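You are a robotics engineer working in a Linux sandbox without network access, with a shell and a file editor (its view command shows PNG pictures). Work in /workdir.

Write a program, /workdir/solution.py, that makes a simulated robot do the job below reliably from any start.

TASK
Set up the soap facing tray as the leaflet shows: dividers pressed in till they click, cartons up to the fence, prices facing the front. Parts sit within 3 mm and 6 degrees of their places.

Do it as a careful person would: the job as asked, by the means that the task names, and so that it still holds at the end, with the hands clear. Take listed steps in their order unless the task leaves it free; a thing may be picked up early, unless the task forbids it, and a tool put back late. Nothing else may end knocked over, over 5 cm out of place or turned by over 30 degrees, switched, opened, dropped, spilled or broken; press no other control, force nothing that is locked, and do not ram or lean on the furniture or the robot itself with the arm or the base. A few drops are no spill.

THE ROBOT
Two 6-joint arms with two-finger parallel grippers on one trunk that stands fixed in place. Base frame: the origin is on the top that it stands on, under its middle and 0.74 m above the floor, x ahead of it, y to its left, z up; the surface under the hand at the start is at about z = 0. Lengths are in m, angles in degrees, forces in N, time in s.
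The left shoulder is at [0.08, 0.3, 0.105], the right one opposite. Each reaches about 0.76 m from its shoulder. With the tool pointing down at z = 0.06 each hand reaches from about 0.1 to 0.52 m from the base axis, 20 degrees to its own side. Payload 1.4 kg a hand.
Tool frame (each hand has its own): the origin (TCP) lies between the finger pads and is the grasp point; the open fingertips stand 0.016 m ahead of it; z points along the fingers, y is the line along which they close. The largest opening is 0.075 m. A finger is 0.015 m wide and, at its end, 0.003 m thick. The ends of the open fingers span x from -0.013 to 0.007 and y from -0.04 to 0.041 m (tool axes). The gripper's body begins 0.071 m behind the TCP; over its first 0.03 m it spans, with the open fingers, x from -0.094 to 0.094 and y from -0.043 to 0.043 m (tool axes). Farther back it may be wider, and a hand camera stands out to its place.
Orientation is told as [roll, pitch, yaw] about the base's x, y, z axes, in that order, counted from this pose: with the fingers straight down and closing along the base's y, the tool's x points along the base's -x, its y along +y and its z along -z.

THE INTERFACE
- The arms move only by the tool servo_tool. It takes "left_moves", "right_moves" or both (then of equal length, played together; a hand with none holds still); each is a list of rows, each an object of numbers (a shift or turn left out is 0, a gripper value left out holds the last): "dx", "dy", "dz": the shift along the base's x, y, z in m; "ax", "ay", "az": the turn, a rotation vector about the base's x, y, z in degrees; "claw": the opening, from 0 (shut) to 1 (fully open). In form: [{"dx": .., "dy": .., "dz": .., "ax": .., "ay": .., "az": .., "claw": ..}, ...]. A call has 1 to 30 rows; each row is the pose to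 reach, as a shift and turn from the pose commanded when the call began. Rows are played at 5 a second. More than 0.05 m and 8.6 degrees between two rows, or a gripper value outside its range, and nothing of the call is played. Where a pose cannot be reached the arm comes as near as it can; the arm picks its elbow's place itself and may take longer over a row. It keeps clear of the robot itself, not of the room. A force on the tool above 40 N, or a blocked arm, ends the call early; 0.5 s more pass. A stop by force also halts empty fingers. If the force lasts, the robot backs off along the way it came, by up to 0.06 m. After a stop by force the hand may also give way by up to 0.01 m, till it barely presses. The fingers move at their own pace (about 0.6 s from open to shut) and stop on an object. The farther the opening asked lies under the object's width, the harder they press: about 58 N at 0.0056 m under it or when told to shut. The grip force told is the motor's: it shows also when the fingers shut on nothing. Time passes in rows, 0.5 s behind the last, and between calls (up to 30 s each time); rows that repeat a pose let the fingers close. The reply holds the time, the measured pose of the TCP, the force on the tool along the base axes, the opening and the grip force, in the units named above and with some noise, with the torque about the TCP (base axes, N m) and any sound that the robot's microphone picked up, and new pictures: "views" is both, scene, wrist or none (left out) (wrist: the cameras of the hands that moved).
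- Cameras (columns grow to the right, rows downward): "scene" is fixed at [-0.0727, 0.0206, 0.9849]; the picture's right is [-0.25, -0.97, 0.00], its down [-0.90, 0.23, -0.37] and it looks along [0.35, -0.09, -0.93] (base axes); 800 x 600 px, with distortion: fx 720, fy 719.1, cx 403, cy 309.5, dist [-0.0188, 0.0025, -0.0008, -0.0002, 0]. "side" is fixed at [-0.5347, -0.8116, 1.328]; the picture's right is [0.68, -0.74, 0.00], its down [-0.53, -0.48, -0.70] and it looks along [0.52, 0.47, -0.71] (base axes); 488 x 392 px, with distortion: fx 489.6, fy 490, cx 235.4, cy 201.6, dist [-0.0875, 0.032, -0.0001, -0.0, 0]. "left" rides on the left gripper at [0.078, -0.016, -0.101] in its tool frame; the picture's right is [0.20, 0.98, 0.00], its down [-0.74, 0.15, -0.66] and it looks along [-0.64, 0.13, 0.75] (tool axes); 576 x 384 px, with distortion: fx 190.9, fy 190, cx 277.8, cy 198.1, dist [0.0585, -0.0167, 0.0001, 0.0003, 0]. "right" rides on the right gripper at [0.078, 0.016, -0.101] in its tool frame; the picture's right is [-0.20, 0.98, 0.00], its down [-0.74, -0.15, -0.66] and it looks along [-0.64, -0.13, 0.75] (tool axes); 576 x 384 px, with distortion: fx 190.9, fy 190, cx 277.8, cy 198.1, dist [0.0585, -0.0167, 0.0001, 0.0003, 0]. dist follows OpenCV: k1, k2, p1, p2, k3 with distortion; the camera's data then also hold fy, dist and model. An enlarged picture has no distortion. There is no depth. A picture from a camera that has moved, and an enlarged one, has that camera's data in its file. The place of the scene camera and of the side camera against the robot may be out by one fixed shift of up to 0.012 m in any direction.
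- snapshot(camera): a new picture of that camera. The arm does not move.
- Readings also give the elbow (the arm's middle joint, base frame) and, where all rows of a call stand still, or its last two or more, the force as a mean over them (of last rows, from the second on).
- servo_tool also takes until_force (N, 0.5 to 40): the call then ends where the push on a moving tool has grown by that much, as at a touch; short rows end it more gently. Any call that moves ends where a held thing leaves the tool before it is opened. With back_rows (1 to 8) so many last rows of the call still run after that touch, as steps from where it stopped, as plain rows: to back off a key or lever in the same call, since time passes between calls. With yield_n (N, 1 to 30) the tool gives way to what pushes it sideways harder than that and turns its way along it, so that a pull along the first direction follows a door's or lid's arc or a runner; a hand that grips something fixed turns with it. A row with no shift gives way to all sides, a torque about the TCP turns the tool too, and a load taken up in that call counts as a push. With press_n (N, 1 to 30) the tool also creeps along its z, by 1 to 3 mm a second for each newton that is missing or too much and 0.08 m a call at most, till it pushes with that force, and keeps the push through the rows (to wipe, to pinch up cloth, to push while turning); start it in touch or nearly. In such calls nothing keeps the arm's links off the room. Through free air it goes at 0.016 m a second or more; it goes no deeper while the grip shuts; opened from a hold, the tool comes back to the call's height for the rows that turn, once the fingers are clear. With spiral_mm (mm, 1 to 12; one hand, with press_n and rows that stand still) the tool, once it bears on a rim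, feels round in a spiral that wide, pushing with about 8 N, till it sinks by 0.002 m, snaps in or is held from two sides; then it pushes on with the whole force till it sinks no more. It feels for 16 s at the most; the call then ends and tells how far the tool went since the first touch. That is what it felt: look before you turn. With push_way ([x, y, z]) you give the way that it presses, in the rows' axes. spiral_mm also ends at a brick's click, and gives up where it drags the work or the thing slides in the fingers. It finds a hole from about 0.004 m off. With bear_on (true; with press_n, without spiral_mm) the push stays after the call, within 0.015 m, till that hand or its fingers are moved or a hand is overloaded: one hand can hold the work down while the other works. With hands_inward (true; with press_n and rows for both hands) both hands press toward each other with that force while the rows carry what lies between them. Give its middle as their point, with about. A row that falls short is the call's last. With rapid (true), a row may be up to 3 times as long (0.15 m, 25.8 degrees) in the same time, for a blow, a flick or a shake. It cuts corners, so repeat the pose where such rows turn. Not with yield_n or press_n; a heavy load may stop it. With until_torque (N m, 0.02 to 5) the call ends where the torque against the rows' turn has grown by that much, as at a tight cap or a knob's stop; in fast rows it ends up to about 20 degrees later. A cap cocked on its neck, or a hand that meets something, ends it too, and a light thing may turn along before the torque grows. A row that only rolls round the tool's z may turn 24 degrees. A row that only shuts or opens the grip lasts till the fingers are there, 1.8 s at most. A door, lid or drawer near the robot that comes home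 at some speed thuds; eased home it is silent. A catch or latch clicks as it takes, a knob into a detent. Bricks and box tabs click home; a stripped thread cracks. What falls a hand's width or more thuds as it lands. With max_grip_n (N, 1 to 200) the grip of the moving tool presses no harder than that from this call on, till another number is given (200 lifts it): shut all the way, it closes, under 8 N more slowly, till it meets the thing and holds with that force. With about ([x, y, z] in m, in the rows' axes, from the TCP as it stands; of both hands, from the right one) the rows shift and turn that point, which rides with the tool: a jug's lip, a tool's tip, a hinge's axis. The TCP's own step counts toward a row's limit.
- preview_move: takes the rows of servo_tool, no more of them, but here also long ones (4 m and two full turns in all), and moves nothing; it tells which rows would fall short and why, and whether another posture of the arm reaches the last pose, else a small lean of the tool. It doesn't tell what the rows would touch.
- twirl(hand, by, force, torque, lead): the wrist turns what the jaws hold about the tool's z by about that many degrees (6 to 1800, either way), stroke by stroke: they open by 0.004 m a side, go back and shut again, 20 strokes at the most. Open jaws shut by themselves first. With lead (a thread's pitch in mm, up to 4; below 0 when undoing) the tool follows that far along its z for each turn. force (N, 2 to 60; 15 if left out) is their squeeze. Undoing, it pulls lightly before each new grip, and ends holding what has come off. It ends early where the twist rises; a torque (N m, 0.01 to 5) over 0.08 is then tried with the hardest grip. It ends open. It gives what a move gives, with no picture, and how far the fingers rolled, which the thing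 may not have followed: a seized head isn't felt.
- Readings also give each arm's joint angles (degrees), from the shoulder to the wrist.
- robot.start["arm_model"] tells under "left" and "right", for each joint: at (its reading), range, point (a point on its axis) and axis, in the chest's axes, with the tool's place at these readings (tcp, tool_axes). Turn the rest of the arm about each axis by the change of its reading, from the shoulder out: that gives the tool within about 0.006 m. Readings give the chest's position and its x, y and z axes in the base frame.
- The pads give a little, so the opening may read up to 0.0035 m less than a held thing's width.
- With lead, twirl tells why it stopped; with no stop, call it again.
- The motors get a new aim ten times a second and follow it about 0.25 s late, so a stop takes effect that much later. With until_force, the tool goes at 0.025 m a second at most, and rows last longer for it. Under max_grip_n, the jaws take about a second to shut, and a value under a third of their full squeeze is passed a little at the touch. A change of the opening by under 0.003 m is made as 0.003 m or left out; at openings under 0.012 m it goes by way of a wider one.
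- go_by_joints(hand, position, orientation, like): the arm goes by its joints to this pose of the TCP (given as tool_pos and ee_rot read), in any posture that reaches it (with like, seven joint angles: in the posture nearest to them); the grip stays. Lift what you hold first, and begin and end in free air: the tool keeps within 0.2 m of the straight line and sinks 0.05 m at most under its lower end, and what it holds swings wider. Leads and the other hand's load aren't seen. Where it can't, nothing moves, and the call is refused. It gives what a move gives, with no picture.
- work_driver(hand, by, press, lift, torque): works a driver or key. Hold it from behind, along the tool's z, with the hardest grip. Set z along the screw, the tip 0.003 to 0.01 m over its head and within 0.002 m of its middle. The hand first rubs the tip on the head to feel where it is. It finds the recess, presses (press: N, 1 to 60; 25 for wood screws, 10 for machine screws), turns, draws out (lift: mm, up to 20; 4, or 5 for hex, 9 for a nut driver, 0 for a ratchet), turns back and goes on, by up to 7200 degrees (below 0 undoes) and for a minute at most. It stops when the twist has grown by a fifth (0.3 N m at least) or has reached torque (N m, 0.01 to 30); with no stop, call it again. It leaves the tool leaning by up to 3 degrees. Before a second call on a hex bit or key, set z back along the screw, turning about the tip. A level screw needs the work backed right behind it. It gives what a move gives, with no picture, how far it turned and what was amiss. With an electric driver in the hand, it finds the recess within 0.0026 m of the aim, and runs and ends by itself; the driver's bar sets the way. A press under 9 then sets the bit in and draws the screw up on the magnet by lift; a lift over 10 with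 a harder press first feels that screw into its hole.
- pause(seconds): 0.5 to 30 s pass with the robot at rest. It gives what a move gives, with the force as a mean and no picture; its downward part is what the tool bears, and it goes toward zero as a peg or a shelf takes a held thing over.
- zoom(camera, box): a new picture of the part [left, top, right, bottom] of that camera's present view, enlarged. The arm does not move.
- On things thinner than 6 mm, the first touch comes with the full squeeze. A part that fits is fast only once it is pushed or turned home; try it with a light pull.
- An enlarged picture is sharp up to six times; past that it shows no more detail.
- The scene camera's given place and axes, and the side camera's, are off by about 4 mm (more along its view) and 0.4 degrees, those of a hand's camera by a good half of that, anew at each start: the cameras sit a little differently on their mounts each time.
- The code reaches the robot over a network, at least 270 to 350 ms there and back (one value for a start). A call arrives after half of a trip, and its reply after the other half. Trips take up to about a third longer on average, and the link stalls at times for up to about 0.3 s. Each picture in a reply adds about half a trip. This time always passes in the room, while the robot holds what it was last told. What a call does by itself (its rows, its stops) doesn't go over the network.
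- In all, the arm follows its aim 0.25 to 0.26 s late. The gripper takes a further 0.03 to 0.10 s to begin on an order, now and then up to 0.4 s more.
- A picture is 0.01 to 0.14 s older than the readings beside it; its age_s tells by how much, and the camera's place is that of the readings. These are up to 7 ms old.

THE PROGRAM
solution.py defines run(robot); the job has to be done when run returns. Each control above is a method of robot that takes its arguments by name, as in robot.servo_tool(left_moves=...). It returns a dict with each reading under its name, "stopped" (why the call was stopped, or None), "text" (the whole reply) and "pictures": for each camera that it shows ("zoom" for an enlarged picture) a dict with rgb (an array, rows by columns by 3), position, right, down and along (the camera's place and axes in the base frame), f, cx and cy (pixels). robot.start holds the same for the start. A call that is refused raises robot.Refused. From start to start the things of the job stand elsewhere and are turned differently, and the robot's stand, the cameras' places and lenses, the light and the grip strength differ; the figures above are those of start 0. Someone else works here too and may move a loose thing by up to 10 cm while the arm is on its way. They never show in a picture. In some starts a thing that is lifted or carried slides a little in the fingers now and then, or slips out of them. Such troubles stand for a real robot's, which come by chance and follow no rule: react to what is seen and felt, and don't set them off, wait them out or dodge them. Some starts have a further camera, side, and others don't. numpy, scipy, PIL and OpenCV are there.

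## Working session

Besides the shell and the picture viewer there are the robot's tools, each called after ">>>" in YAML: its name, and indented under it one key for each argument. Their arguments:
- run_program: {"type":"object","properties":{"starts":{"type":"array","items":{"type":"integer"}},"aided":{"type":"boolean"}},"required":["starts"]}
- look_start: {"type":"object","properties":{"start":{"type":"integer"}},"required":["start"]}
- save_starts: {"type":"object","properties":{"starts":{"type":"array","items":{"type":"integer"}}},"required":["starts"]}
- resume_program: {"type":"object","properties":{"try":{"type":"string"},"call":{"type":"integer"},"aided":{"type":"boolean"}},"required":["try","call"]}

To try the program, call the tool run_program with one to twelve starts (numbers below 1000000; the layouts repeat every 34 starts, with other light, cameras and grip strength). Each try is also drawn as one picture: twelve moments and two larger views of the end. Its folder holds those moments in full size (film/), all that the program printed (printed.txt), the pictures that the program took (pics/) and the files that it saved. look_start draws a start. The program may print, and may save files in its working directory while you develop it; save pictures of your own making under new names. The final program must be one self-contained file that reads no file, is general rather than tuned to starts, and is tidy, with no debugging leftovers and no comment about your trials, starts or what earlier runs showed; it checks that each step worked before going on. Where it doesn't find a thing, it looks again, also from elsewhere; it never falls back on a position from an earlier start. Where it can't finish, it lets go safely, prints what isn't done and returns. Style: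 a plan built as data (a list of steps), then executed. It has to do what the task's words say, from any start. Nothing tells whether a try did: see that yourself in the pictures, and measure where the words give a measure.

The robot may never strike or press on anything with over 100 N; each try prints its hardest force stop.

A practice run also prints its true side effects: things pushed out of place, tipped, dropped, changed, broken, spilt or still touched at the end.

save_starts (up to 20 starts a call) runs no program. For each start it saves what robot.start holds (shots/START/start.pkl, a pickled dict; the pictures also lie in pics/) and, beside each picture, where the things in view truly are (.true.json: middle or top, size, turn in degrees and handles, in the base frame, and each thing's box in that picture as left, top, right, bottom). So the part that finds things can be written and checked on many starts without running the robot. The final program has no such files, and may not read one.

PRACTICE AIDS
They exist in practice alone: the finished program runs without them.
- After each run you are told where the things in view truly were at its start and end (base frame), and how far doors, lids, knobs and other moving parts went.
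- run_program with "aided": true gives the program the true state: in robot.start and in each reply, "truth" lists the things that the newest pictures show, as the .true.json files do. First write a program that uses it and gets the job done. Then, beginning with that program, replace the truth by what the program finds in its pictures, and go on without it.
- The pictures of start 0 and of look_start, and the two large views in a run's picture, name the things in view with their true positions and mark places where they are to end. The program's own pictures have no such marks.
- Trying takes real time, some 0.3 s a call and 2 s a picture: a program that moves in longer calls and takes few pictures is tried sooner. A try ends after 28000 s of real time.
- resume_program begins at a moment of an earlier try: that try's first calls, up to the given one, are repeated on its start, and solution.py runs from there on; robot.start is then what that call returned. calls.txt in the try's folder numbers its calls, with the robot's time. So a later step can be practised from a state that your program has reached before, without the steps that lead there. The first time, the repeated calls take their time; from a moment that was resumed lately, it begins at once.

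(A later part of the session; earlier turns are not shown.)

View /workdir/v/a.png

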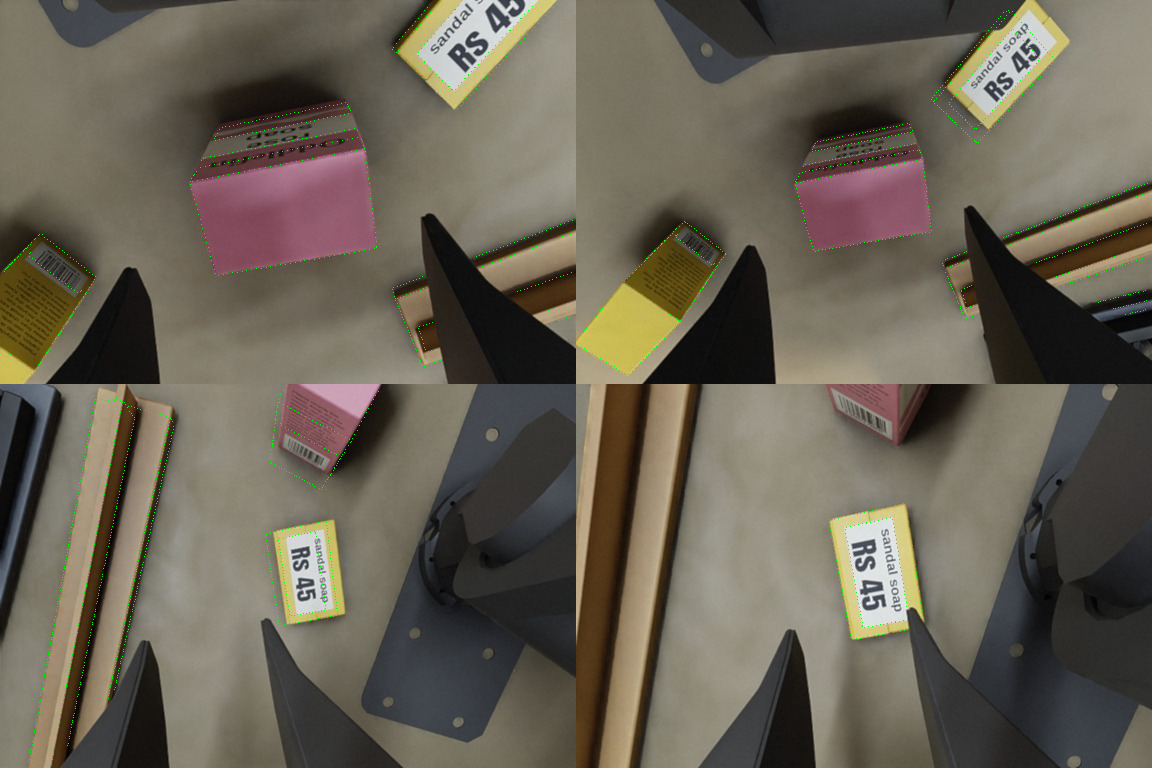

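```bash
cd /workdir && wc -l src/*.py && cat src/g_arm.py && cat src/h_room.py
```

```text
   161 src/a_geom.py
   113 src/b_models.py
   339 src/c_fit.py
    94 src/d_kin.py
   263 src/e_find.py
   299 src/f_world.py
   254 src/g_arm.py
   122 src/h_room.py
   342 src/i_plan.py
    11 src/j_job0.py
   250 src/k_rig.py
   318 src/l_skill.py
   128 src/m_job.py
  2694 total

# ---------------------------------------------------------------- the arms

class Trouble(Exception):
    """A step did not go as planned; the things have to be looked at again."""


class Offset:
    """A Kalman filter for how the tool truly lies against its reading.

    Its states: the joints' offsets, their sag, a shift and turn of the foot, a shift in the tool,
    and a further offset of each joint that holds only near the last posture."""

    SPREAD = np.r_[[1.3 * DEG] * 6, [0.6 * DEG] * 4, [6 * MM] * 3, [0.3 * DEG] * 3, [1.2 * MM] * 3, [0.22 * DEG] * 6]

    def __init__(self, chain, q):
        self.chain, self.last = chain, q
        self.state, self.cover = np.zeros(len(self.SPREAD)), np.diag(self.SPREAD ** 2)

    def weight(self, q):
        """How much of its greatest load each of the four middle joints bears."""
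        T, points, axes = self.chain.forward(q)
        lever = cross(T[..., None, :3, 3] - 0.1 * T[..., None, :3, 2] - points[..., 1:5, :], -Z)
        return (lever * axes[..., 1:5, :]).sum(-1) / (0.4, 0.3, 0.1, 0.1)

    def nearness(self, q):
        return np.exp(-((q - self.last) ** 2).sum(-1, keepdims=True))

    def bend(self, q):
        bend = self.state[:6] + self.nearness(q) * self.state[-6:]
        bend[..., 1:5] += self.weight(q) * self.state[6:10]
        return bend

    def ends(self):
        foot = shift(*self.chain.points[0])
        return moved(foot, self.state[10:16]) @ inv(foot), shift(*self.state[16:19])

    def pose(self, q):
        """The true poses of the tool at these readings."""
        foot, tip = self.ends()
        return foot @ self.chain.pose(q + self.bend(q)) @ tip

    def joints(self, T):
        """The readings that put the tool at these true poses."""
        foot, tip = self.ends()
        q = self.chain.solve(inv(foot) @ T @ inv(tip))
        return q - self.bend(q - self.bend(q))

    def basis(self, q):
        T, J = self.pose(q), self.chain.jacobian(q + self.bend(q))
        foot = np.r_[cross(np.eye(3), T[:3, 3] - self.chain.points[0]).T, np.eye(3)]
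        return np.c_[J, J[:, 1:5] * self.weight(q), np.eye(6, 3), foot, np.r_[T[:3, :3], np.zeros((3, 3))], J]

    def expect(self, q):
        """Moves the filter to this posture; gives the covariance of the tool's pose there."""
        fade = np.r_[np.ones(len(self.SPREAD) - 6), np.repeat(self.nearness(q), 6)]
        fresh = (1 - fade ** 2) * self.SPREAD ** 2
        fresh[-6:] += (0.08 * DEG) ** 2
        self.state, self.cover, self.last = self.state * fade, self.cover * np.outer(fade, fade) + np.diag(fresh), q
        return self.basis(q) @ self.cover @ self.basis(q).T

    def learn(self, T, cover):
        """Takes in the tool's pose as a picture showed it, with the covariance that was left."""
        H = self.basis(self.last)
        before = H @ self.cover @ H.T
        gain = self.cover @ H.T @ np.linalg.inv(before)
        for _ in range(2):
            self.state = self.state + gain @ gap(self.pose(self.last), T)
        self.cover = self.cover - gain @ (before - cover) @ gain.T


class Arm:
    """Moves one arm. Its joints stick, so each is commanded ahead of its goal by a lead that is learnt on the way."""

    STIFFNESS = np.array([80, 80, 80, 10, 10, 10.0])
    SCATTER = np.array([0.1, 0.15, 0.22, 0.12, 0.1, 0.1]) * DEG
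    CHOICES = np.array([[k >> j & 1 for j in range(6)] for k in range(64)], bool)
    FULL = 0.075

    def __init__(self, call, start, side):
        self.call, self.side, self.sign = call, side, 1 if side == "left" else -1
        self.chain = Chain(start, side)
        self.read(start)
        self.camera = Camera(call, side, start["pictures"][side], self.locate)
        self.mount = self.given_mount = inv(self.chain.pose(self.q)) @ self.camera.whole.given
        self.offset = Offset(self.chain, self.q)
        self.aim, self.in_step, self.parked = self.q, False, False
        self.ahead = np.array([0.3, 0.65, 1.0, 0.35, 0.35, 0.45]) * DEG
        self.behind = np.array([-0.3, -1.3, -0.6, -0.75, -0.35, -0.45]) * DEG
        self.load, self.leg, self.shut, self.unsure = None, None, False, False
        self.grip = self.first_grip = np.eye(4)

    def read(self, reply):
        if f"{self.side}_tool_pos" in reply:
            turned = Rotation.from_euler("xyz", reply[f"{self.side}_ee_rot"], degrees=True).as_matrix()
            self.q = self.chain.solve(frame(turned @ TOOL_DOWN, reply[f"{self.side}_tool_pos"]))
            self.opening, self.squeeze = reply[f"{self.side}_gripper_width"], reply[f"{self.side}_grip_force"]
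            self.force, self.torque = (np.array(reply[f"{self.side}_{name}"]) for name in ("contact_force", "torque"))

    def locate(self, view):
        """The hand camera's true pose. A picture brings a fresh reading of the arm with it."""
        if view:
            self.q = self.chain.solve(view.given @ inv(self.given_mount))
        return self.pose @ self.mount

    @property
    def pose(self):
        return self.offset.pose(self.q)

    @property
    def has_lost(self):
        """Whether the load has left the fingers: they are slack then, or shut on nothing."""
        return bool(self.load) and (self.squeeze < 4 or self.opening < 0.35 * self.leg.width)

    def joints(self, T):
        q = self.offset.joints(T)
        return q, self.chain.margin(q)

    def body(self, q=None, opening=None):
        """The hand and the arm's links as things."""
        q = self.q if q is None else q
        hand = hand_shape(self.sign, round((self.opening if opening is None else opening) / MM))
        return [Thing("hand", self.offset.pose(q), hand), Thing("arm", np.eye(4), arm_shape(self.chain, q))]

    def jump(self, q):
        """Goes to a posture by the robot's own way, after which the commanded pose is known exactly."""
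        T = self.chain.pose(q)
        angles = Rotation.from_matrix(T[:3, :3] @ TOOL_DOWN).as_euler("xyz", degrees=True)
        like = np.zeros(7)
        like[self.chain.used] = q / DEG
        self.call("go_by_joints", hand=self.side, position=T[:3, 3].tolist(), orientation=angles.tolist(), like=like.tolist())
        self.aim, self.in_step, self.parked = q, True, False

    def play(self, aims, opening=None, **options):
        """Commands these postures, with further rows wherever one would be too long."""
        path = [self.aim]
        for q in np.clip(aims, self.chain.lo + 0.003, self.chain.hi - 0.003):
            d = gap(self.chain.pose(path[-1]), self.chain.pose(q))
            path += list(np.linspace(path[-1], q, 2 + int(max(norm(d[:3]) / 0.045, norm(d[3:]) / (7.6 * DEG))))[1:])
        for first in range(1, len(path), 30):
            origin, rows = self.chain.pose(self.aim), []
            for T in self.chain.pose(np.array(path[first:first + 30])):
                d = gap(origin, T)
                rows.append(dict(zip(("dx", "dy", "dz", "ax", "ay", "az"), np.r_[d[:3], d[3:] / DEG].tolist())))
                if opening is not None:
                    rows[-1]["claw"] = float(np.clip(opening / self.FULL, 0, 1))
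            self.shut = self.shut if opening is None else opening == 0
            reply = self.call("servo_tool", **{f"{self.side}_moves": rows}, **options)
            self.aim, self.parked = path[first:first + 30][-1], False
            if reply["stopped"]:
                self.aim, self.in_step = self.q, False
                raise Trouble(f"the {self.side} arm was stopped: {reply['stopped']}")

    def spaced(self, path, step):
        """Postures along a path, at most `step` apart at the tool and closer at both ends."""
        path = np.vstack([self.q, path])
        poses = self.chain.pose(path)
        steps = [gap(a, b) for a, b in zip(poses, poses[1:])]
        along = np.r_[0, np.cumsum([max(norm(d[:3]), 0.25 * norm(d[3:]), 1e-7) for d in steps])]
        count = int(along[-1] / step) + 1
        pace = np.minimum(np.minimum(np.arange(count + 2) + 1, count + 2 - np.arange(count + 2)), 2) if count > 1 else np.ones(1)
        marks = along[-1] * np.cumsum(pace) / pace.sum()
        return np.array([np.interp(marks, along, joint) for joint in path.T]).T

    def lead(self, way):
        """The lead of each joint for going up or down; one that is to stay is held in the middle of its play."""
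        return np.where(way > 0, self.ahead, np.where(way < 0, self.behind, (self.ahead + self.behind) / 2))

    def follow(self, path, step=0.03, free=True, opening=None):
        """Runs along a path of postures. In free air it also learns the leads."""
        began, stands, way, aims = self.q, self.q, np.zeros(6), []
        for q in self.spaced(path, step):
            due = np.abs(q - stands) > 0.04 * DEG
            way, stands = np.where(due, np.sign(q - stands), way), np.where(due, q, stands)
            aims.append(stands + self.lead(way))
        self.play(aims + aims[-1:], opening)
        if free and np.abs(stands - self.q).max() > 2.5 * DEG:
            self.in_step = False
        elif free:
            self.learn_leads(way, stands - self.q, norm(self.q - began))

    def learn_leads(self, way, short, distance):
        """A joint that ended short of its goal needs more lead that way; after a long move, the other lead shifts too."""
        surprise, shared = 0.6 * np.clip(short, -DEG, DEG) * np.abs(way), 0.6 * min(1.0, distance / 0.3)
        self.ahead = self.ahead + surprise * np.where(way > 0, 1, shared)
        self.behind = np.minimum(self.behind + surprise * np.where(way > 0, shared, 1), self.ahead - 0.1 * DEG)

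    def line(self, T, step=0.008, free=True, opening=None):
        """Takes the tool straight to a true pose."""
        here = self.pose
        d = gap(here, T)
        count = int(max(norm(d[:3]) / 0.01, norm(d[3:]) / (3 * DEG))) + 1
        path, margin = self.joints(np.array([moved(here, d * (k + 1) / count) for k in range(count)]))
        if margin.min() < -1.5 * DEG:
            raise Trouble(f"the {self.side} arm cannot keep a straight line there")
        self.follow(path, step, free, opening)

    def misses(self, T, keys, weights, drop=False):
        """How far points on the tool are from their places at pose T, and how each joint moves them.

        With `drop`, it is what will be left of that once the shoulder alone has done its best."""
        here, J = self.pose, self.chain.jacobian(self.q)
        miss = ((apply(T, keys) - apply(here, keys)) * weights).ravel()
        A = ((J[:3].T + cross(J[3:].T, (keys @ here[:3, :3].T)[:, None])).swapaxes(1, 2) * weights[..., None]).reshape(-1, 6)
        rest = np.eye(len(miss)) - drop * np.outer(unit(A[:, 1]), unit(A[:, 1]))
        return rest @ miss, rest @ A

    def trim(self, T, keys, weights, enough, most=6, drop=False, free=True):
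        """Short steps, each by as few joints as will do, until the points are near enough. Gives the miss that is left.

        Before a drop, only the joints that move finely are used. In touch, a joint that stays behind is sent farther."""
        lag = np.zeros(6)
        for count in range(most + 1):
            miss, A = self.misses(T, keys, weights, drop)
            plans = []
            for used in self.CHOICES[~self.CHOICES[:, 1:3].any(1)] if drop else self.CHOICES:
                B = A * used
                step = np.linalg.solve(B.T @ B + 3e-5 * np.eye(6), B.T @ miss)
                plans.append((norm(miss - B @ step) ** 2 + norm(B * self.SCATTER * (0.5 if drop else 1)) ** 2, len(plans), step))
            _, choice, step = min(plans)
            trace('   trim', drop, round(np.abs(miss).max() * 1000, 2), np.round(step / DEG, 2), np.round(self.q / DEG, 2))  #DBG
            if not choice or np.abs(miss).max() < enough or count == most:
                return np.abs(miss).max()
            goal, lag = self.q + step, lag * (lag * step > 0)
            self.follow([goal + lag], 0.004, free)
            lag = np.clip(lag + 0.6 * (goal - self.q), -DEG, DEG) * (step != 0) * (not free)

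    def dropped(self, q, height):
        """The posture with the tool lower by the shoulder alone, which is the way that strays least from what is foreseen."""
        return q - np.eye(6)[1] * height / self.chain.jacobian(q)[2, 1]

    def drop(self, height):
        self.follow([self.dropped(self.q, height)], 0.003, free=height < 0)

    def over(self, T, height):
        """The pose from which a drop by that height ends at pose T."""
        return self.offset.pose(self.dropped(self.joints(T)[0], -height))

    def push(self, force, torque=(0, 0, 0), rest=None):
        """Pushes straight down, with a torque about the tool's point, by commanding the joints on from where they rest."""
        goal = (self.aim if rest is None else rest) + self.chain.jacobian(self.q).T @ np.r_[-Z * force, torque] / self.STIFFNESS
        self.play([*np.linspace(self.aim, goal, 4)[1:], goal])

    def relax(self):
        """Takes the push off every joint."""
        for _ in range(3):
            goal = self.q + self.lead(np.zeros(6))
            far = np.abs(goal - self.aim).max() > 1.5 * DEG
            self.play(np.linspace(self.aim, goal, 2 + 2 * far)[1:])
            if not far:
                break

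    def set_fingers(self, opening, **options):
        self.play([self.aim] * 2, opening, **options)

# ---------------------------------------------------------------- room to move

def skin(solids, spacing):
    """Points all over the solids' faces, their corners among them."""
    points = []
    for s in solids:
        for triangle in s.corners[ConvexHull(s.corners).simplices]:
            n = int(2 * np.linalg.norm(triangle - np.roll(triangle, 1, 0), axis=1).max() / spacing) + 1
            points.append(np.array([(i, j, n - i - j) for i in range(n + 1) for j in range(n + 1 - i)]) @ triangle / n)
    points = np.vstack(points)
    return np.vstack([s.corners for s in solids] + [points[np.unique(np.floor(points / spacing), axis=0, return_index=True)[1]]])


@lru_cache(maxsize=None)
def hand_skin(sign, opening_mm):
    """Points on the hand, and the room that each needs: the farther from the fingertips, the more."""
    solids = hand_shape(sign, opening_mm).solids
    points = np.vstack([skin(solids[k:6:3], s * MM) for k, s in enumerate((4.5, 8, 12))] + [skin(solids[6:], 22 * MM)])
    return points, 0.05 * np.hypot(points[:, 0], points[:, 2] - 0.016) - 0.3 * MM


@lru_cache(maxsize=None)
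def part_skin(name):
    return skin(SHAPES[name].solids, 9 * MM)


def clearances(points, things, limit):
    """How far each point is from the nearest thing (somewhat less off its corners), up to the limit."""
    flat = points.reshape(-1, 3)
    x, y, z = np.ascontiguousarray(flat.T)
    nearest, lo, hi = np.full(len(flat), limit), np.array([x.min(), y.min(), z.min()]), np.array([x.max(), y.max(), z.max()])
    for thing in things:
        corners = thing.corners
        a, b = corners.min(0) - limit, corners.max(0) + limit
        if (a > hi).any() or (b < lo).any():
            continue
        near = np.flatnonzero((z < b[2]) & (x > a[0]) & (x < b[0]) & (y > a[1]) & (y < b[1]))
        local = np.ascontiguousarray(apply(inv(thing.pose), flat[near]).T)
        for s in thing.shape.solids if len(near) else ():
            a, b = s.corners.min(0) - limit, s.corners.max(0) + limit
            some = np.flatnonzero((local[0] > a[0]) & (local[0] < b[0]) & (local[1] > a[1]) & (local[1] < b[1]) & (local[2] < b[2]))
            away = (s.planes[:, :3] @ local[:, some] + s.planes[:, 3:]).max(0)
            nearest[near[some]] = np.minimum(nearest[near[some]], away)
    return nearest.reshape(points.shape[:-1])


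def placed(poses, points):
    """The points at each of the poses."""
    return points @ poses[..., :3, :3].swapaxes(-1, -2) + poses[..., None, :3, 3]


def slack(poses, points, need, things, limit=0.02, table=True):
    """For each pose: the least room that the points have beyond their need."""
    if not poses.size:
        return np.zeros(poses.shape[:-2])
    points = placed(poses, points)
    room = clearances(points, things, limit + need.max())
    return np.minimum(((np.minimum(room, points[..., 2] + 6 * MM - np.minimum(5 * need, 6 * MM).clip(0)) if table else room) - need).min(-1), limit)


FIXTURES = [Thing("fixtures", np.eye(4), Shape([s])) for s in (
    link_solid(0.01 * Z, Z, 0.055), box(770, 900, -900, 900, 0, 600, "unknown"),
    *(link_solid(np.array([0.06, y, 0]), np.array([0.06, y, 0.11]), 0.052) for y in (-0.3, 0.3)))]


class Mover:
    """Finds ways through free air for one hand, with its load, among things."""

    HIGH = 0.105
    WIDE = 0.015

    def __init__(self, arm, things, opening, load=None, grip=None):
        self.arm, self.things = arm, things + FIXTURES
        self.points, self.need = hand_skin(arm.sign, round(opening / MM))
        if load:
            held = apply(grip, part_skin(load.name))
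            self.points, self.need = np.vstack([self.points, held]), np.r_[self.need, np.full(len(held), 2 * MM)]
        self.tall = [t for t in things if t.name in ("leaflet", "hand", "arm")] + FIXTURES[:2]

    def room(self, q):
        """The least room that the hand, its load and the forearm have at each posture."""
        _, joints, _ = self.arm.chain.forward(q)
        forearm = joints[:, 2, None] + np.linspace(0.3, 1, 5)[:, None] * (joints[:, 3] - joints[:, 2])[:, None]
        hand = slack(self.arm.offset.pose(q), self.points, self.need, self.things, self.WIDE)
        return np.minimum(hand, clearances(forearm, self.tall, 0.08).min(1) - 0.055)

    def is_clear(self, *postures, spare=1.5 * MM):
        """Whether the way by these postures is free. Near its ends it may be as narrow as they are."""
        path = [postures[0]]
        for q in postures[1:]:
            path += list(np.linspace(path[-1], q, 3 + int(np.abs(q - path[-1]).max() / (3 * DEG)))[1:])
        path = np.array(path)
        along = np.r_[0, np.cumsum(np.linalg.norm(np.diff(self.arm.chain.pose(path)[:, :3, 3], axis=0), axis=1))]
        ends = self.room(path[[0, -1]]) - spare
        wanted = np.minimum((ends + 0.1 * (np.c_[along, along[-1] - along] - 0.02).clip(0)).min(1), 0.8 * self.WIDE - spare)
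        return all((self.room(path[k::4]) >= wanted[k::4]).all() for k in (2, 0, 1, 3) if k < len(path))

    def raised(self, q, extra=0.0):
        """A posture over this one that is high enough to travel from, and has a free way to it; or None."""
        T = self.arm.offset.pose(q)
        out = unit((T[:3, 3] - self.arm.chain.points[0]) * (1, 1, 0))
        options = sorted((lean / 12 + abs(back) / 0.025, lean, back) for lean in range(0, 61, 6) for back in (0, 0.025, 0.05, 0.1, -0.04))
        poses = np.array([moved(T, np.r_[-back * out, cross(out, Z) * lean * DEG]) for _, lean, back in options])
        poses[:, 2, 3] += np.maximum(self.HIGH + extra - placed(poses, self.points)[..., 2].min(1), 0)
        postures, margin = self.arm.joints(poses)
        fair = postures[margin > 2 * DEG][:12]
        return next((p for p, room in zip(fair, self.room(fair)) if room > 0.008 and self.is_clear(q, p)), None) if len(fair) else None

    def way(self, start, end):
        """Postures that lead from one high posture to another."""
        if self.is_clear(start, end):
            return [end]
        rng = np.random.default_rng(0)
        spread = np.array([0.15, 0.3, 0.25, 0.3, 0.25, 0.4]) * np.linspace(0.3, 1.6, 90)[:, None]
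        for shares in ((0.5,), (0.15, 0.85)):
            vias = start + np.multiply.outer(shares, end - start)[None] + (rng.normal(size=(90, 6)) * spread - spread * (0, 0.7, 0, 0, 0, 0))[:, None]
            vias = np.clip(vias, self.arm.chain.least + 0.05, self.arm.chain.most - 0.05)
            for via in vias[self.room(vias.reshape(-1, 6)).reshape(90, -1).min(1) >= 0.9 * self.WIDE]:
                if self.is_clear(start, *via, end):
                    return [*via, end]
        raise Trouble(f"the {self.arm.side} arm finds no free way")
```

```bash
cd /workdir && cat src/i_plan.py && cat dev/t_self.py
```

```text
# ---------------------------------------------------------------- choosing grasps

# Ways to hold a part, in its own axes: the box that is held (mm), the way the fingers close, the way they come in
# (and whether also from the other side), how deep they reach (mm), the places across (mm), and a price.
PLATE, BAR = ((-2, -46, -23), (2, 46, 23)), ((-120, -2, -12.5), (120, 2, 12.5))
PADDLE, LIP = ((-21, 52, -19.3), (21, 57, 27)), ((-13, -57, -27), (13, -50, -16.7))
BLOCK, CLIP = ((-25, -15, -36), (25, 15, 36)), ((-24, -5.2, -15.25), (24, 5.2, 15.25))
HOLDS = {
    "divider": [(PLATE, X, -Z, False, 25, (0, -24, 24), 0), (PLATE, X, Y, True, 24, (0,), 0.5), (PLATE, Z, X, True, 3.7, (0, -22, 22), 0.5)],
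    "fence": [(BAR, Y, Z, True, 14, (0, -12, 12, -60, 60), 0), (BAR, Z, Y, True, 3.7, (0, -50, 50), 0.5)],
    "sled": [(PADDLE, X, -Z, False, 22, (0,), 0), (PADDLE, Y, -Z, False, 22, (0,), 0.2), (PADDLE, Y, X, True, 22, (6,), 0.5),
             (PADDLE, X, Y, True, 4.5, (0, 10), 1), (LIP, X, -Z, False, 9.5, (0,), 2.5)],
    "carton": [(BLOCK, X, Z, True, 24, (0,), 0), (BLOCK, Y, Z, True, 24, (0,), 0.1),
               (BLOCK, X, Y, True, 22, (0, -18, 18), 0.2), (BLOCK, Y, X, True, 24, (0, -18, 18), 0.2)],
    "ticket": [(CLIP, X, Y, True, 8.8, (0, -6, 6), 0), (CLIP, Y, -Z, False, 14, (0,), 0), (CLIP, X, -Z, False, 14, (0,), 0.4),
               (CLIP, Z, Y, True, 8.8, (0, -12, 12), 0.4)]}
FINGER_OUTLINE = np.array([[5.5, 0, 16], [-6, 0, 16], [-26, 0, -8]]) * MM

# The turns that leave a part looking the same, and the ways in which it can be set down on the table.
ALIKE = {"divider": HALF_TURNS[:1], "fence": HALF_TURNS, "carton": HALF_TURNS[:1], "sled": [], "ticket": []}
STABLE = {"divider": [], "fence": [], "carton": [UPRIGHT], "sled": [UPRIGHT], "ticket": [ON_BACK]}
NO_ROUTE = np.inf, None


@lru_cache(maxsize=None)
def grasps(kind, eager):
    """All grasps of a kind of part: the tool's pose in its frame, the width held, the depth and the price.

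    Eager ones also lie all along the part, and reach less deep."""
    found = []
    for span, close, inward, either, deep, usual, price in HOLDS[kind]:
        lo, hi = np.array(span) * MM
        across = np.abs(cross(close, inward))
        spare = (hi - lo) @ across / 2 / MM - 8
        holds = [(deep, place, price + 0.008 * abs(place)) for place in usual]
        holds += [(depth, place, price + 1 + 0.008 * abs(place)) for depth in {deep, min(deep, 9)} if eager
                  for place in np.linspace(-spare, spare, 2 * min(4, round(spare / 13)) + 1) * (spare > 6.5)]
        for way, (depth, place, cost), lean, y in product((inward, -inward)[:1 + either], holds, np.arange(-50, 51, 10) * DEG, (close, -close)):
            z = rot(close * lean) @ way
            R = np.array([cross(y, z), y, z]).T
            sunk = depth * MM - (FINGER_OUTLINE @ R.T @ way).max()
            at = (lo + hi) / 2 + way * (sunk - (hi - lo) / 2) + across * (place * MM + (z @ across) / (z @ way) * (sunk - depth * MM / 2))
            found.append((frame(R, at), (hi - lo) @ close, depth * MM, cost))
    return found


class Leg:
    """One hand's share in moving a part: its grasp, how it takes the part, and where it brings it."""

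    def __init__(self, arm, part, tool, width, depth):
        self.arm, self.part, self.tool, self.width, self.depth = arm, part, tool, width, depth
        self.gap = self.rise_in = self.rise_out = self.to = self.holder = None
        self.is_last = self.in_place = False


def opened(width, gap):
    return float(np.clip(width + 2 * gap, 0.012, Arm.FULL))


def cheapest(*routes):
    return min(routes, key=lambda route: route[0], default=NO_ROUTE)


def is_near(pose, seat):
    """Whether a part stands in its seat but for a small shift or turn."""
    d = gap(seat, pose)
    return norm(d[:2]) < 0.012 and abs(d[2]) < 0.002 and norm(d[3:]) < 10 * DEG


class Planner:
    """Finds how to get a part to its goal: in one hand, from hand to hand, or by way of a place to set it down.

    A route is a price and the legs to go next. An eager planner also takes a part where there is hardly room for that."""

    GAPS, RELEASE = (0.009, 0.0055, 0.0028), 0.0035

    def __init__(self, arms, things, clutter, tried, part, goal, eager=False):
        self.arms, self.clutter, self.tried, self.part, self.eager = arms, clutter, tried, part, eager
        self.things = [t for t in things if t is not part]
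        held = [(inv(arm.grip), arm.leg.width, arm.leg.depth, 0) for arm in arms if arm.load is part]
        self.tools, self.widths, self.depths, self.prices = (np.array(column) for column in zip(*grasps(part.kind, eager), *held))
        self.goals = [goal] + [goal @ T for T in ALIKE[part.kind]]
        self.held, self.in_place = bool(held), not held and not part.astray and any(is_near(part.pose, g) for g in self.goals)
        self.rise_in, self.rise_out = (0.04, 0.04) if self.in_place else (self.rise(part.pose), self.rise(goal))

    def variant(self, part, goal, without=()):
        return Planner(self.arms, [t for t in self.things if t not in without], self.clutter, self.tried, part, goal)

    def rise(self, pose):
        """How far the part has to go straight up from a pose to be clear of its neighbours."""
        heights = np.arange(0.03, 0.121, 0.006)
        tight = clearances(placed(lifted(pose, heights), part_skin(self.part.name)), self.things, 0.015).min(1) < 0.0135
        return heights[min(np.flatnonzero(tight).max(initial=-1) + 1, len(heights) - 1)]

    def stand(self, arm, pose, rise, gap, among=True):
        """The price of each grasp for coming straight down on the part at a pose; infinite where it cannot be done."""
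        prices, tools, eager = np.full(len(self.tools), np.inf), pose @ self.tools, self.eager and pose is self.part.pose
        some = np.flatnonzero((tools[:, 2, 2] < -np.cos(56 * DEG)) & (np.abs(tools[:, 2, 1]) < (0.75 if eager else 0.42)) & among)
        if not len(some):
            return prices
        path = lifted(tools[some], np.linspace(0, rise, 4))
        margin = arm.joints(path[:, ::3])[1].min(1)
        for width in set(self.widths[some]):
            alike = (self.widths[some] == width) & (margin > 2.5 * DEG)
            points, need = hand_skin(arm.sign, round(opened(width, gap) / MM))
            own = slack(path[alike], points, need, [Thing(self.part.name, pose)], 0.006, False).min(1, initial=1)
            room = slack(path[alike], points, need, self.things + FIXTURES, 0.006).min(1, initial=1)
            room = np.minimum(room, np.where((some[alike] == len(self.tools) - 1) & self.held, 1, own))
            lean = np.arccos(np.clip(-tools[some[alike], 2, 2], -1, 1))
            price = (0.3 * (lean / (30 * DEG)) ** 2 + 1.5 * np.exp(-margin[alike] / (5 * DEG)) + 1.5 * np.exp(-room.clip(0) / (1.5 * MM)) - room.clip(max=0) / MM
                     + self.clutter.price(placed(path[alike, 0], points[::5])))
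            prices[some[alike]] = np.where(room > (-2.5 if eager else -0.3) * MM, price, np.inf)
        return prices

    def failed(self, arm, pose):
        """What each grasp costs more for being like one that has failed this hand at that place."""
        extra = np.zeros(len(self.tools))
        for other, kind, tool in self.tried:
            if other is arm and kind == self.part.kind:
                off = pose @ self.tools - tool
                extra += 1.2 * np.exp(-np.abs(off[:, :3, :3]).sum((1, 2)) ** 2 - (off[:, :3, 3] ** 2).sum(1) / 0.03 ** 2)
        return extra

    @cached_property
    def takes(self):
        """For each arm, gap and grasp: the price of taking the part where it is."""
        if self.held:
            return {arm: np.where((np.arange(len(self.tools)) == len(self.tools) - 1) & (arm.load is self.part), 0, np.inf)[None]
                    for arm in self.arms}
        return {arm: np.array([self.stand(arm, self.part.pose, self.rise_in, gap) + 0.5 * k for k, gap in enumerate(self.GAPS[:2 + self.eager])])
                + self.prices + self.failed(arm, self.part.pose) for arm in self.arms}

    @cached_property
    def puts(self):
        """For each arm, goal and grasp: the price of putting the part there."""
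        return {arm: np.array([self.stand(arm, goal, self.rise_out, self.RELEASE) + self.failed(arm, goal)
                               + (np.inf if self.in_place and not is_near(self.part.pose, goal) else 0) for goal in self.goals])
                for arm in self.arms}

    def leg(self, arm, number):
        return Leg(arm, self.part, self.tools[number], self.widths[number], self.depths[number])

    def first_leg(self, arm, number):
        leg = self.leg(arm, number)
        leg.gap, leg.rise_in = self.GAPS[self.takes[arm][:, number].argmin()], self.rise_in
        return leg

    def has_way_out(self, leg, pose, rise):
        """Whether the hand can get up from over the part at this pose, without the part and with it."""
        q = leg.arm.joints(moved(pose @ leg.tool, Z * rise))[0]
        movers = (Mover(leg.arm, self.things + [Thing(self.part.name, pose)], opened(leg.width, self.RELEASE)),
                  Mover(leg.arm, self.things, leg.width, self.part, inv(leg.tool)))
        return all(mover.raised(q) is not None for mover in movers[:2 - self.in_place])

    def can_start(self, leg):
        return self.held or self.has_way_out(leg, self.part.pose, self.rise_in)

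    def ends_at_goal(self, leg, number):
        leg.to, leg.rise_out = self.goals[self.puts[leg.arm][:, number].argmin()], self.rise_out
        leg.holder, leg.is_last = next(t for t in self.things if t.name == "tray"), True
        return self.has_way_out(leg, leg.to, leg.rise_out)

    @cached_property
    def direct(self):
        options = sorted((price, k, number) for k, arm in enumerate(self.arms)
                         for number, price in enumerate(self.takes[arm].min(0) + self.puts[arm].min(0)) if price < np.inf)
        for price, k, number in options[:8]:
            leg = self.first_leg(self.arms[k], number)
            leg.in_place = self.in_place
            if self.can_start(leg) and self.ends_at_goal(leg, number):
                return price, [leg]
        return NO_ROUTE

    # -- by way of a place to set the part down

    def free_poses(self, rests, towards):
        """Ways to set the part on the table with room round it: for each turn, the best few places well apart."""
        spots = np.mgrid[0.13:0.52:0.015, -0.45:0.46:0.015, 0:1].reshape(3, -1).T
        room = np.minimum(clearances(spots + 0.004 * Z, self.things + FIXTURES, 0.05), self.clutter.distance(spots))
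        spots, poses = spots[room > 0.026], []
        for rest, yaw in product(resting(self.part.name, *rests) if len(spots) else (), np.arange(0, 360, 30) * DEG):
            pose = turn(Z, yaw) @ rest
            points = spots[:, None] + apply(pose, part_skin(self.part.name)[::3]) * (1, 1, 0) + 0.004 * Z
            room = np.minimum(clearances(points, self.things + FIXTURES, 0.04), self.clutter.distance(points)).min(1)
            worth = np.where(room > 0.014, room - 0.08 * np.linalg.norm(spots[:, :2] - towards, axis=1), -np.inf)
            for _ in range(5):
                if worth.max() > -np.inf:
                    poses.append(moved(pose, spots[worth.argmax()]))
                    worth[np.linalg.norm(spots - spots[worth.argmax()], axis=1) < 0.09] = -np.inf
        return poses

    def free_slots(self):
        """The poses that the part can have in empty slots, each with its holder."""
        slots = empty_slots(self.part.name, self.things + [self.part, Thing(self.part.name, self.goals[0])])
        return [(pose @ T, holder) for pose, holder in slots for T in [UPRIGHT] + ALIKE[self.part.kind]]

    def set_downs(self, places):
        """For each place that a hand can bring the part to: the price and the leg."""
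        takes, routes = [self.takes[arm].min(0) for arm in self.arms], []
        for pose, holder in places:
            prices = np.array([p + self.failed(arm, pose) + self.stand(arm, pose, 0.036, self.RELEASE, p < p.min() + 1.5)
                               for arm, p in zip(self.arms, takes)])
            if prices.min() < np.inf:
                k, number = np.unravel_index(prices.argmin(), prices.shape)
                leg = self.first_leg(self.arms[k], number)
                leg.to, leg.holder = pose, holder
                routes.append((prices.min() + 1.5, [leg]))
        return routes

    def can_set_down(self, leg):
        leg.rise_out = self.rise(leg.to)
        return self.can_start(leg) and self.has_way_out(leg, leg.to, leg.rise_out)

    @cached_property
    def stations(self):
        poses = self.free_poses(STABLE[self.part.kind], (0.28, self.goals[0][1, 3] / 2))
        return self.set_downs([(pose, None) for pose in poses] + self.free_slots())

    def by_station(self, then):
        """Sets the part down, so that it can go on from there "direct" or "hand_to_hand"."""
        def outlook(pose):
            puts = [self.puts[arm].min(0) for arm in self.arms]
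            if then == "direct":
                return min((p + self.prices + self.stand(arm, pose, 0.036, self.GAPS[0], p < p.min() + 0.8)).min() for arm, p in zip(self.arms, puts))
            return min((self.prices + self.stand(arm, pose, 0.036, self.GAPS[0], (self.prices < 0.01) & (p.min() < np.inf))).min() + p.min()
                       for arm, p in zip(self.arms, puts[::-1]))

        best = NO_ROUTE
        options = sorted((price + outlook(legs[0].to), k) for k, (price, legs) in enumerate(self.stations))
        for hope, k in options[:8]:
            price, legs = self.stations[k]
            if hope + (0.3 if then == "direct" else 2.5) < best[0] and self.can_set_down(legs[0]):
                best = cheapest(best, (price + getattr(self.variant(Thing(self.part.name, legs[0].to), self.goals[0]), then)[0], legs))
        return best

    def aside(self, rests, avoid=()):
        """Sets the part down anywhere that is well away from some places."""
        places = [(pose, None) for pose in self.free_poses(rests, self.part.place[:2])] + self.free_slots()
        routes = self.set_downs([(pose, holder) for pose, holder in places if all(norm(pose[:2, 3] - p[:2]) > 0.15 for p in avoid)])
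        return next((route for route in sorted(routes, key=lambda route: route[0])[:12] if self.can_set_down(route[1][0])), NO_ROUTE)

    def put_away(self):
        """Frees the hand: sets its load down as it usually rests or, failing that, on a side that it can stand on."""
        route = self.aside(STABLE[self.part.kind])
        return route if route[1] else self.aside(SIX_SIDES)

    # -- from hand to hand

    def pair_room(self, giver, a, taker, b):
        """The least room between the two hands, while one comes in and the other backs off."""
        steps = np.array([shift(0, 0, -d) for d in (0, 0.012, 0.025, 0.045)])
        giving, taking = (round(opened(self.widths[k], 0.006) / MM) for k in (a, b))
        rooms = [slack(self.tools[k] @ steps, *hand_skin(arm.sign, opening), [Thing("hand", self.tools[j], hand_shape(other.sign, span))], 0.012, False)
                 for arm, k, opening, other, j, span in ((taker, b, taking, giver, a, round(self.widths[a] / MM)),
                                                         (giver, a, giving, taker, b, round(self.widths[b] / MM)))]
        return np.min(rooms)

    def meeting(self, giving, taking):
        """The part's pose in the air at which both hands hold it most easily, and its price."""
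        rng, best = np.random.default_rng(0), None
        for spread in (None, 0.25, 0.1):
            if spread is None:
                poses = np.tile(np.eye(4), (5000, 1, 1))
                poses[:, :3, :3] = Rotation.from_quat(rng.normal(size=(5000, 4))).as_matrix()
                poses[:, :3, 3] = rng.uniform((0.2, -0.15, 0.11), (0.4, 0.15, 0.22), (5000, 3))
            else:
                poses = np.array([moved(pose, rng.normal(size=6) * spread * (0.1, 0.1, 0.1, 1, 1, 1)) for pose in best for _ in range(100)] + list(best))
            prices = 5 * np.abs(poses[:, 2, 3] - 0.13)
            for leg in (giving, taking):
                q, margin = leg.arm.joints(np.stack([poses @ leg.tool, poses @ leg.tool @ shift(0, 0, -0.05)]))
                margin = margin.min(0)
                prices += np.exp(-(margin - 6 * DEG).clip(-0.5) / (8 * DEG)) + 0.2 * (q[0, :, 4] - np.pi / 2) ** 2 + 0.15 * q[0, :, 3] ** 2
            order = np.argsort(prices)[:25]
            poses, prices = poses[order], prices[order]
            for leg in (giving, taking):
                tools = poses @ leg.tool
                mover = Mover(leg.arm, self.things, leg.width, self.part, inv(leg.tool))
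                low = placed(tools, mover.points)[..., 2].min(1)
                prices += 60 * (mover.HIGH - low).clip(0) + 200 * (mover.WIDE - mover.room(leg.arm.joints(tools)[0]))
            best = poses[np.argsort(prices)[:5]]
        giver = giving.arm.body(giving.arm.joints(best[0] @ giving.tool)[0], giving.width)
        q, margin = taking.arm.joints(best[0] @ taking.tool @ shift(0, 0, -0.05))
        apart = Mover(taking.arm, giver, taking.width).room(q[None])[0]
        return best[0], prices.min() if apart > 0.008 and margin > 3 * DEG else np.inf

    @cached_property
    def hand_to_hand(self):
        options = []
        for giver, taker in (self.arms, self.arms[::-1]):
            takes, puts = self.takes[giver].min(0), self.puts[taker].min(0) + self.prices
            pairs = sorted((takes[a] + puts[b], a, b) for a in np.argsort(takes)[:60] for b in np.argsort(puts)[:60]
                           if takes[a] + puts[b] < np.inf and self.tools[a, :3, 2] @ self.tools[b, :3, 2] < np.cos(65 * DEG))
            for price, a, b in pairs[:120]:
                room = self.pair_room(giver, a, taker, b)
                if room > 0:
                    options.append((price + 2 * np.exp(-room / (3 * MM)) + 1.5, len(options), giver, a, taker, b))
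        best, failures = NO_ROUTE, {}
        for price, _, giver, a, taker, b in sorted(options):
            kin = (giver, *np.sign(np.rint(self.tools[[a, b], :3, 1])).ravel())
            if price + 0.5 > best[0] or failures.get(kin, 0) >= 3:
                continue
            failures[kin] = failures.get(kin, 0) + 1
            giving, taking = self.first_leg(giver, a), self.leg(taker, b)
            giving.to, extra = self.meeting(giving, taking)
            if price + extra < best[0] and extra < 4 and self.can_start(giving) and self.ends_at_goal(taking, b):
                best = price + extra, [giving, taking]
        return best

    # -- the choice

    def best(self):
        """The simplest route that is good enough, or else the cheapest."""
        best = self.direct
        for other, enough in ((lambda: self.by_station("direct"), 3.5), (lambda: self.hand_to_hand, 4.5),
                              (lambda: self.by_station("hand_to_hand"), 6.5)):
            if best[0] > enough and not self.in_place:
                best = cheapest(best, other())
        return best

    def make_room(self, loose):
        """Moves a loose neighbour that keeps the hands from the part."""
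        near = sorted((t for t in loose if t in self.things and norm(t.place - self.part.place) < 0.15), key=lambda t: norm(t.place - self.part.place))
        for count in (1, 2, 3):
            options = []
            for group in combinations(near[:4], count):
                freed = self.variant(self.part, self.goals[0], group)
                options.append((min(prices.min() for prices in freed.takes.values()), len(options), freed, group))
            for hope, _, freed, group in sorted(options)[:2]:
                price = freed.best()[0] if hope < 2 else np.inf
                for thing in group if price < np.inf else ():
                    around = Planner(self.arms, self.things + [self.part], self.clutter, self.tried, thing, moved(thing.pose, Z))
                    extra, legs = around.aside(STABLE[thing.kind], [self.part.place])
                    if legs:
                        return price + count * extra, legs
        return NO_ROUTE

    def route(self, loose):
        best = self.best()
        if best[0] > 6.5 and not self.held and not self.eager:
            best = cheapest(best, self.make_room(loose))
        return self.put_away() if best[0] == np.inf and self.held else best
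from lib import *
import re
D=pickle.load(open('/workdir/runs/020_start0/previews.pkl','rb')); S=pickle.load(open('/workdir/runs/020_start0/start.pkl','rb'))
CH={s:Chain(S,s) for s in('left','right')}
data=[]
for side,mode,op,path,text,oq in D:
    if text.startswith('REF'): continue
    m=re.search(r'short: row ([\d, ]+) \(row \d+: (.*?); short by ([\d.]+) m and ([\d.]+)',text)
    bad=[int(v)-1 for v in m[1].split(',')] if m else []
    for k,q in enumerate(path):
        if k not in bad: data.append((side,mode,op,q,0,'',0,oq))
        elif k==bad[0]: data.append((side,mode,op,q,1,m[2],float(m[3]),oq))
        elif k-1 not in bad: data.append((side,mode,op,q,1,'?',-1,oq))
def seg(P,a,b):
    t=np.clip((P-a)@(b-a)/((b-a)@(b-a)),0,1); return np.linalg.norm(P-a-t[:,None]*(b-a),axis=1)
if __name__=='__main__':
  print(Counter((d[1],d[4],d[5]) for d in data))
  for mode in('own','trunk'):
    rows=[]
    for side,mo,op,q,bad,why,short,oq in data:
        if mo!=mode or 'joint' in why: continue
        c=CH[side]; T,J,_=c.forward(q); sg=1 if side=='left' else -1
        pts=hand_skin(sg,round(op/MM))[0]; P=apply(T,pts); foot=J[0]*(1,1,0)
        a=seg(P,foot,foot+.11*Z) if mode=='own' else seg(P,0*Z,.6*Z); b=seg(P,J[1],J[2])
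        rows.append((bad,a.min(),b.min(),short,*pts[a.argmin()],*P[a.argmin()]-(foot if mode=='own' else 0),*pts[b.argmin()]))
    R=np.array(rows); 
    for name,col in(('foot',1),('upper',2)):
        print(mode,name,'ok  ',np.round(np.percentile(R[R[:,0]==0,col],[0,1,3,10,25])*1000),'bad',np.round(np.percentile(R[R[:,0]==1,col],[25,50,75,90,95,100])*1000),(R[:,0]==0).sum(),R[:,0].sum())
    B=R[(R[:,0]==1)&(R[:,3]>=0)&(R[:,3]<.012)]; print(np.round(B[np.argsort(-B[:,1])][:32,1:]*1000).astype(int))
```

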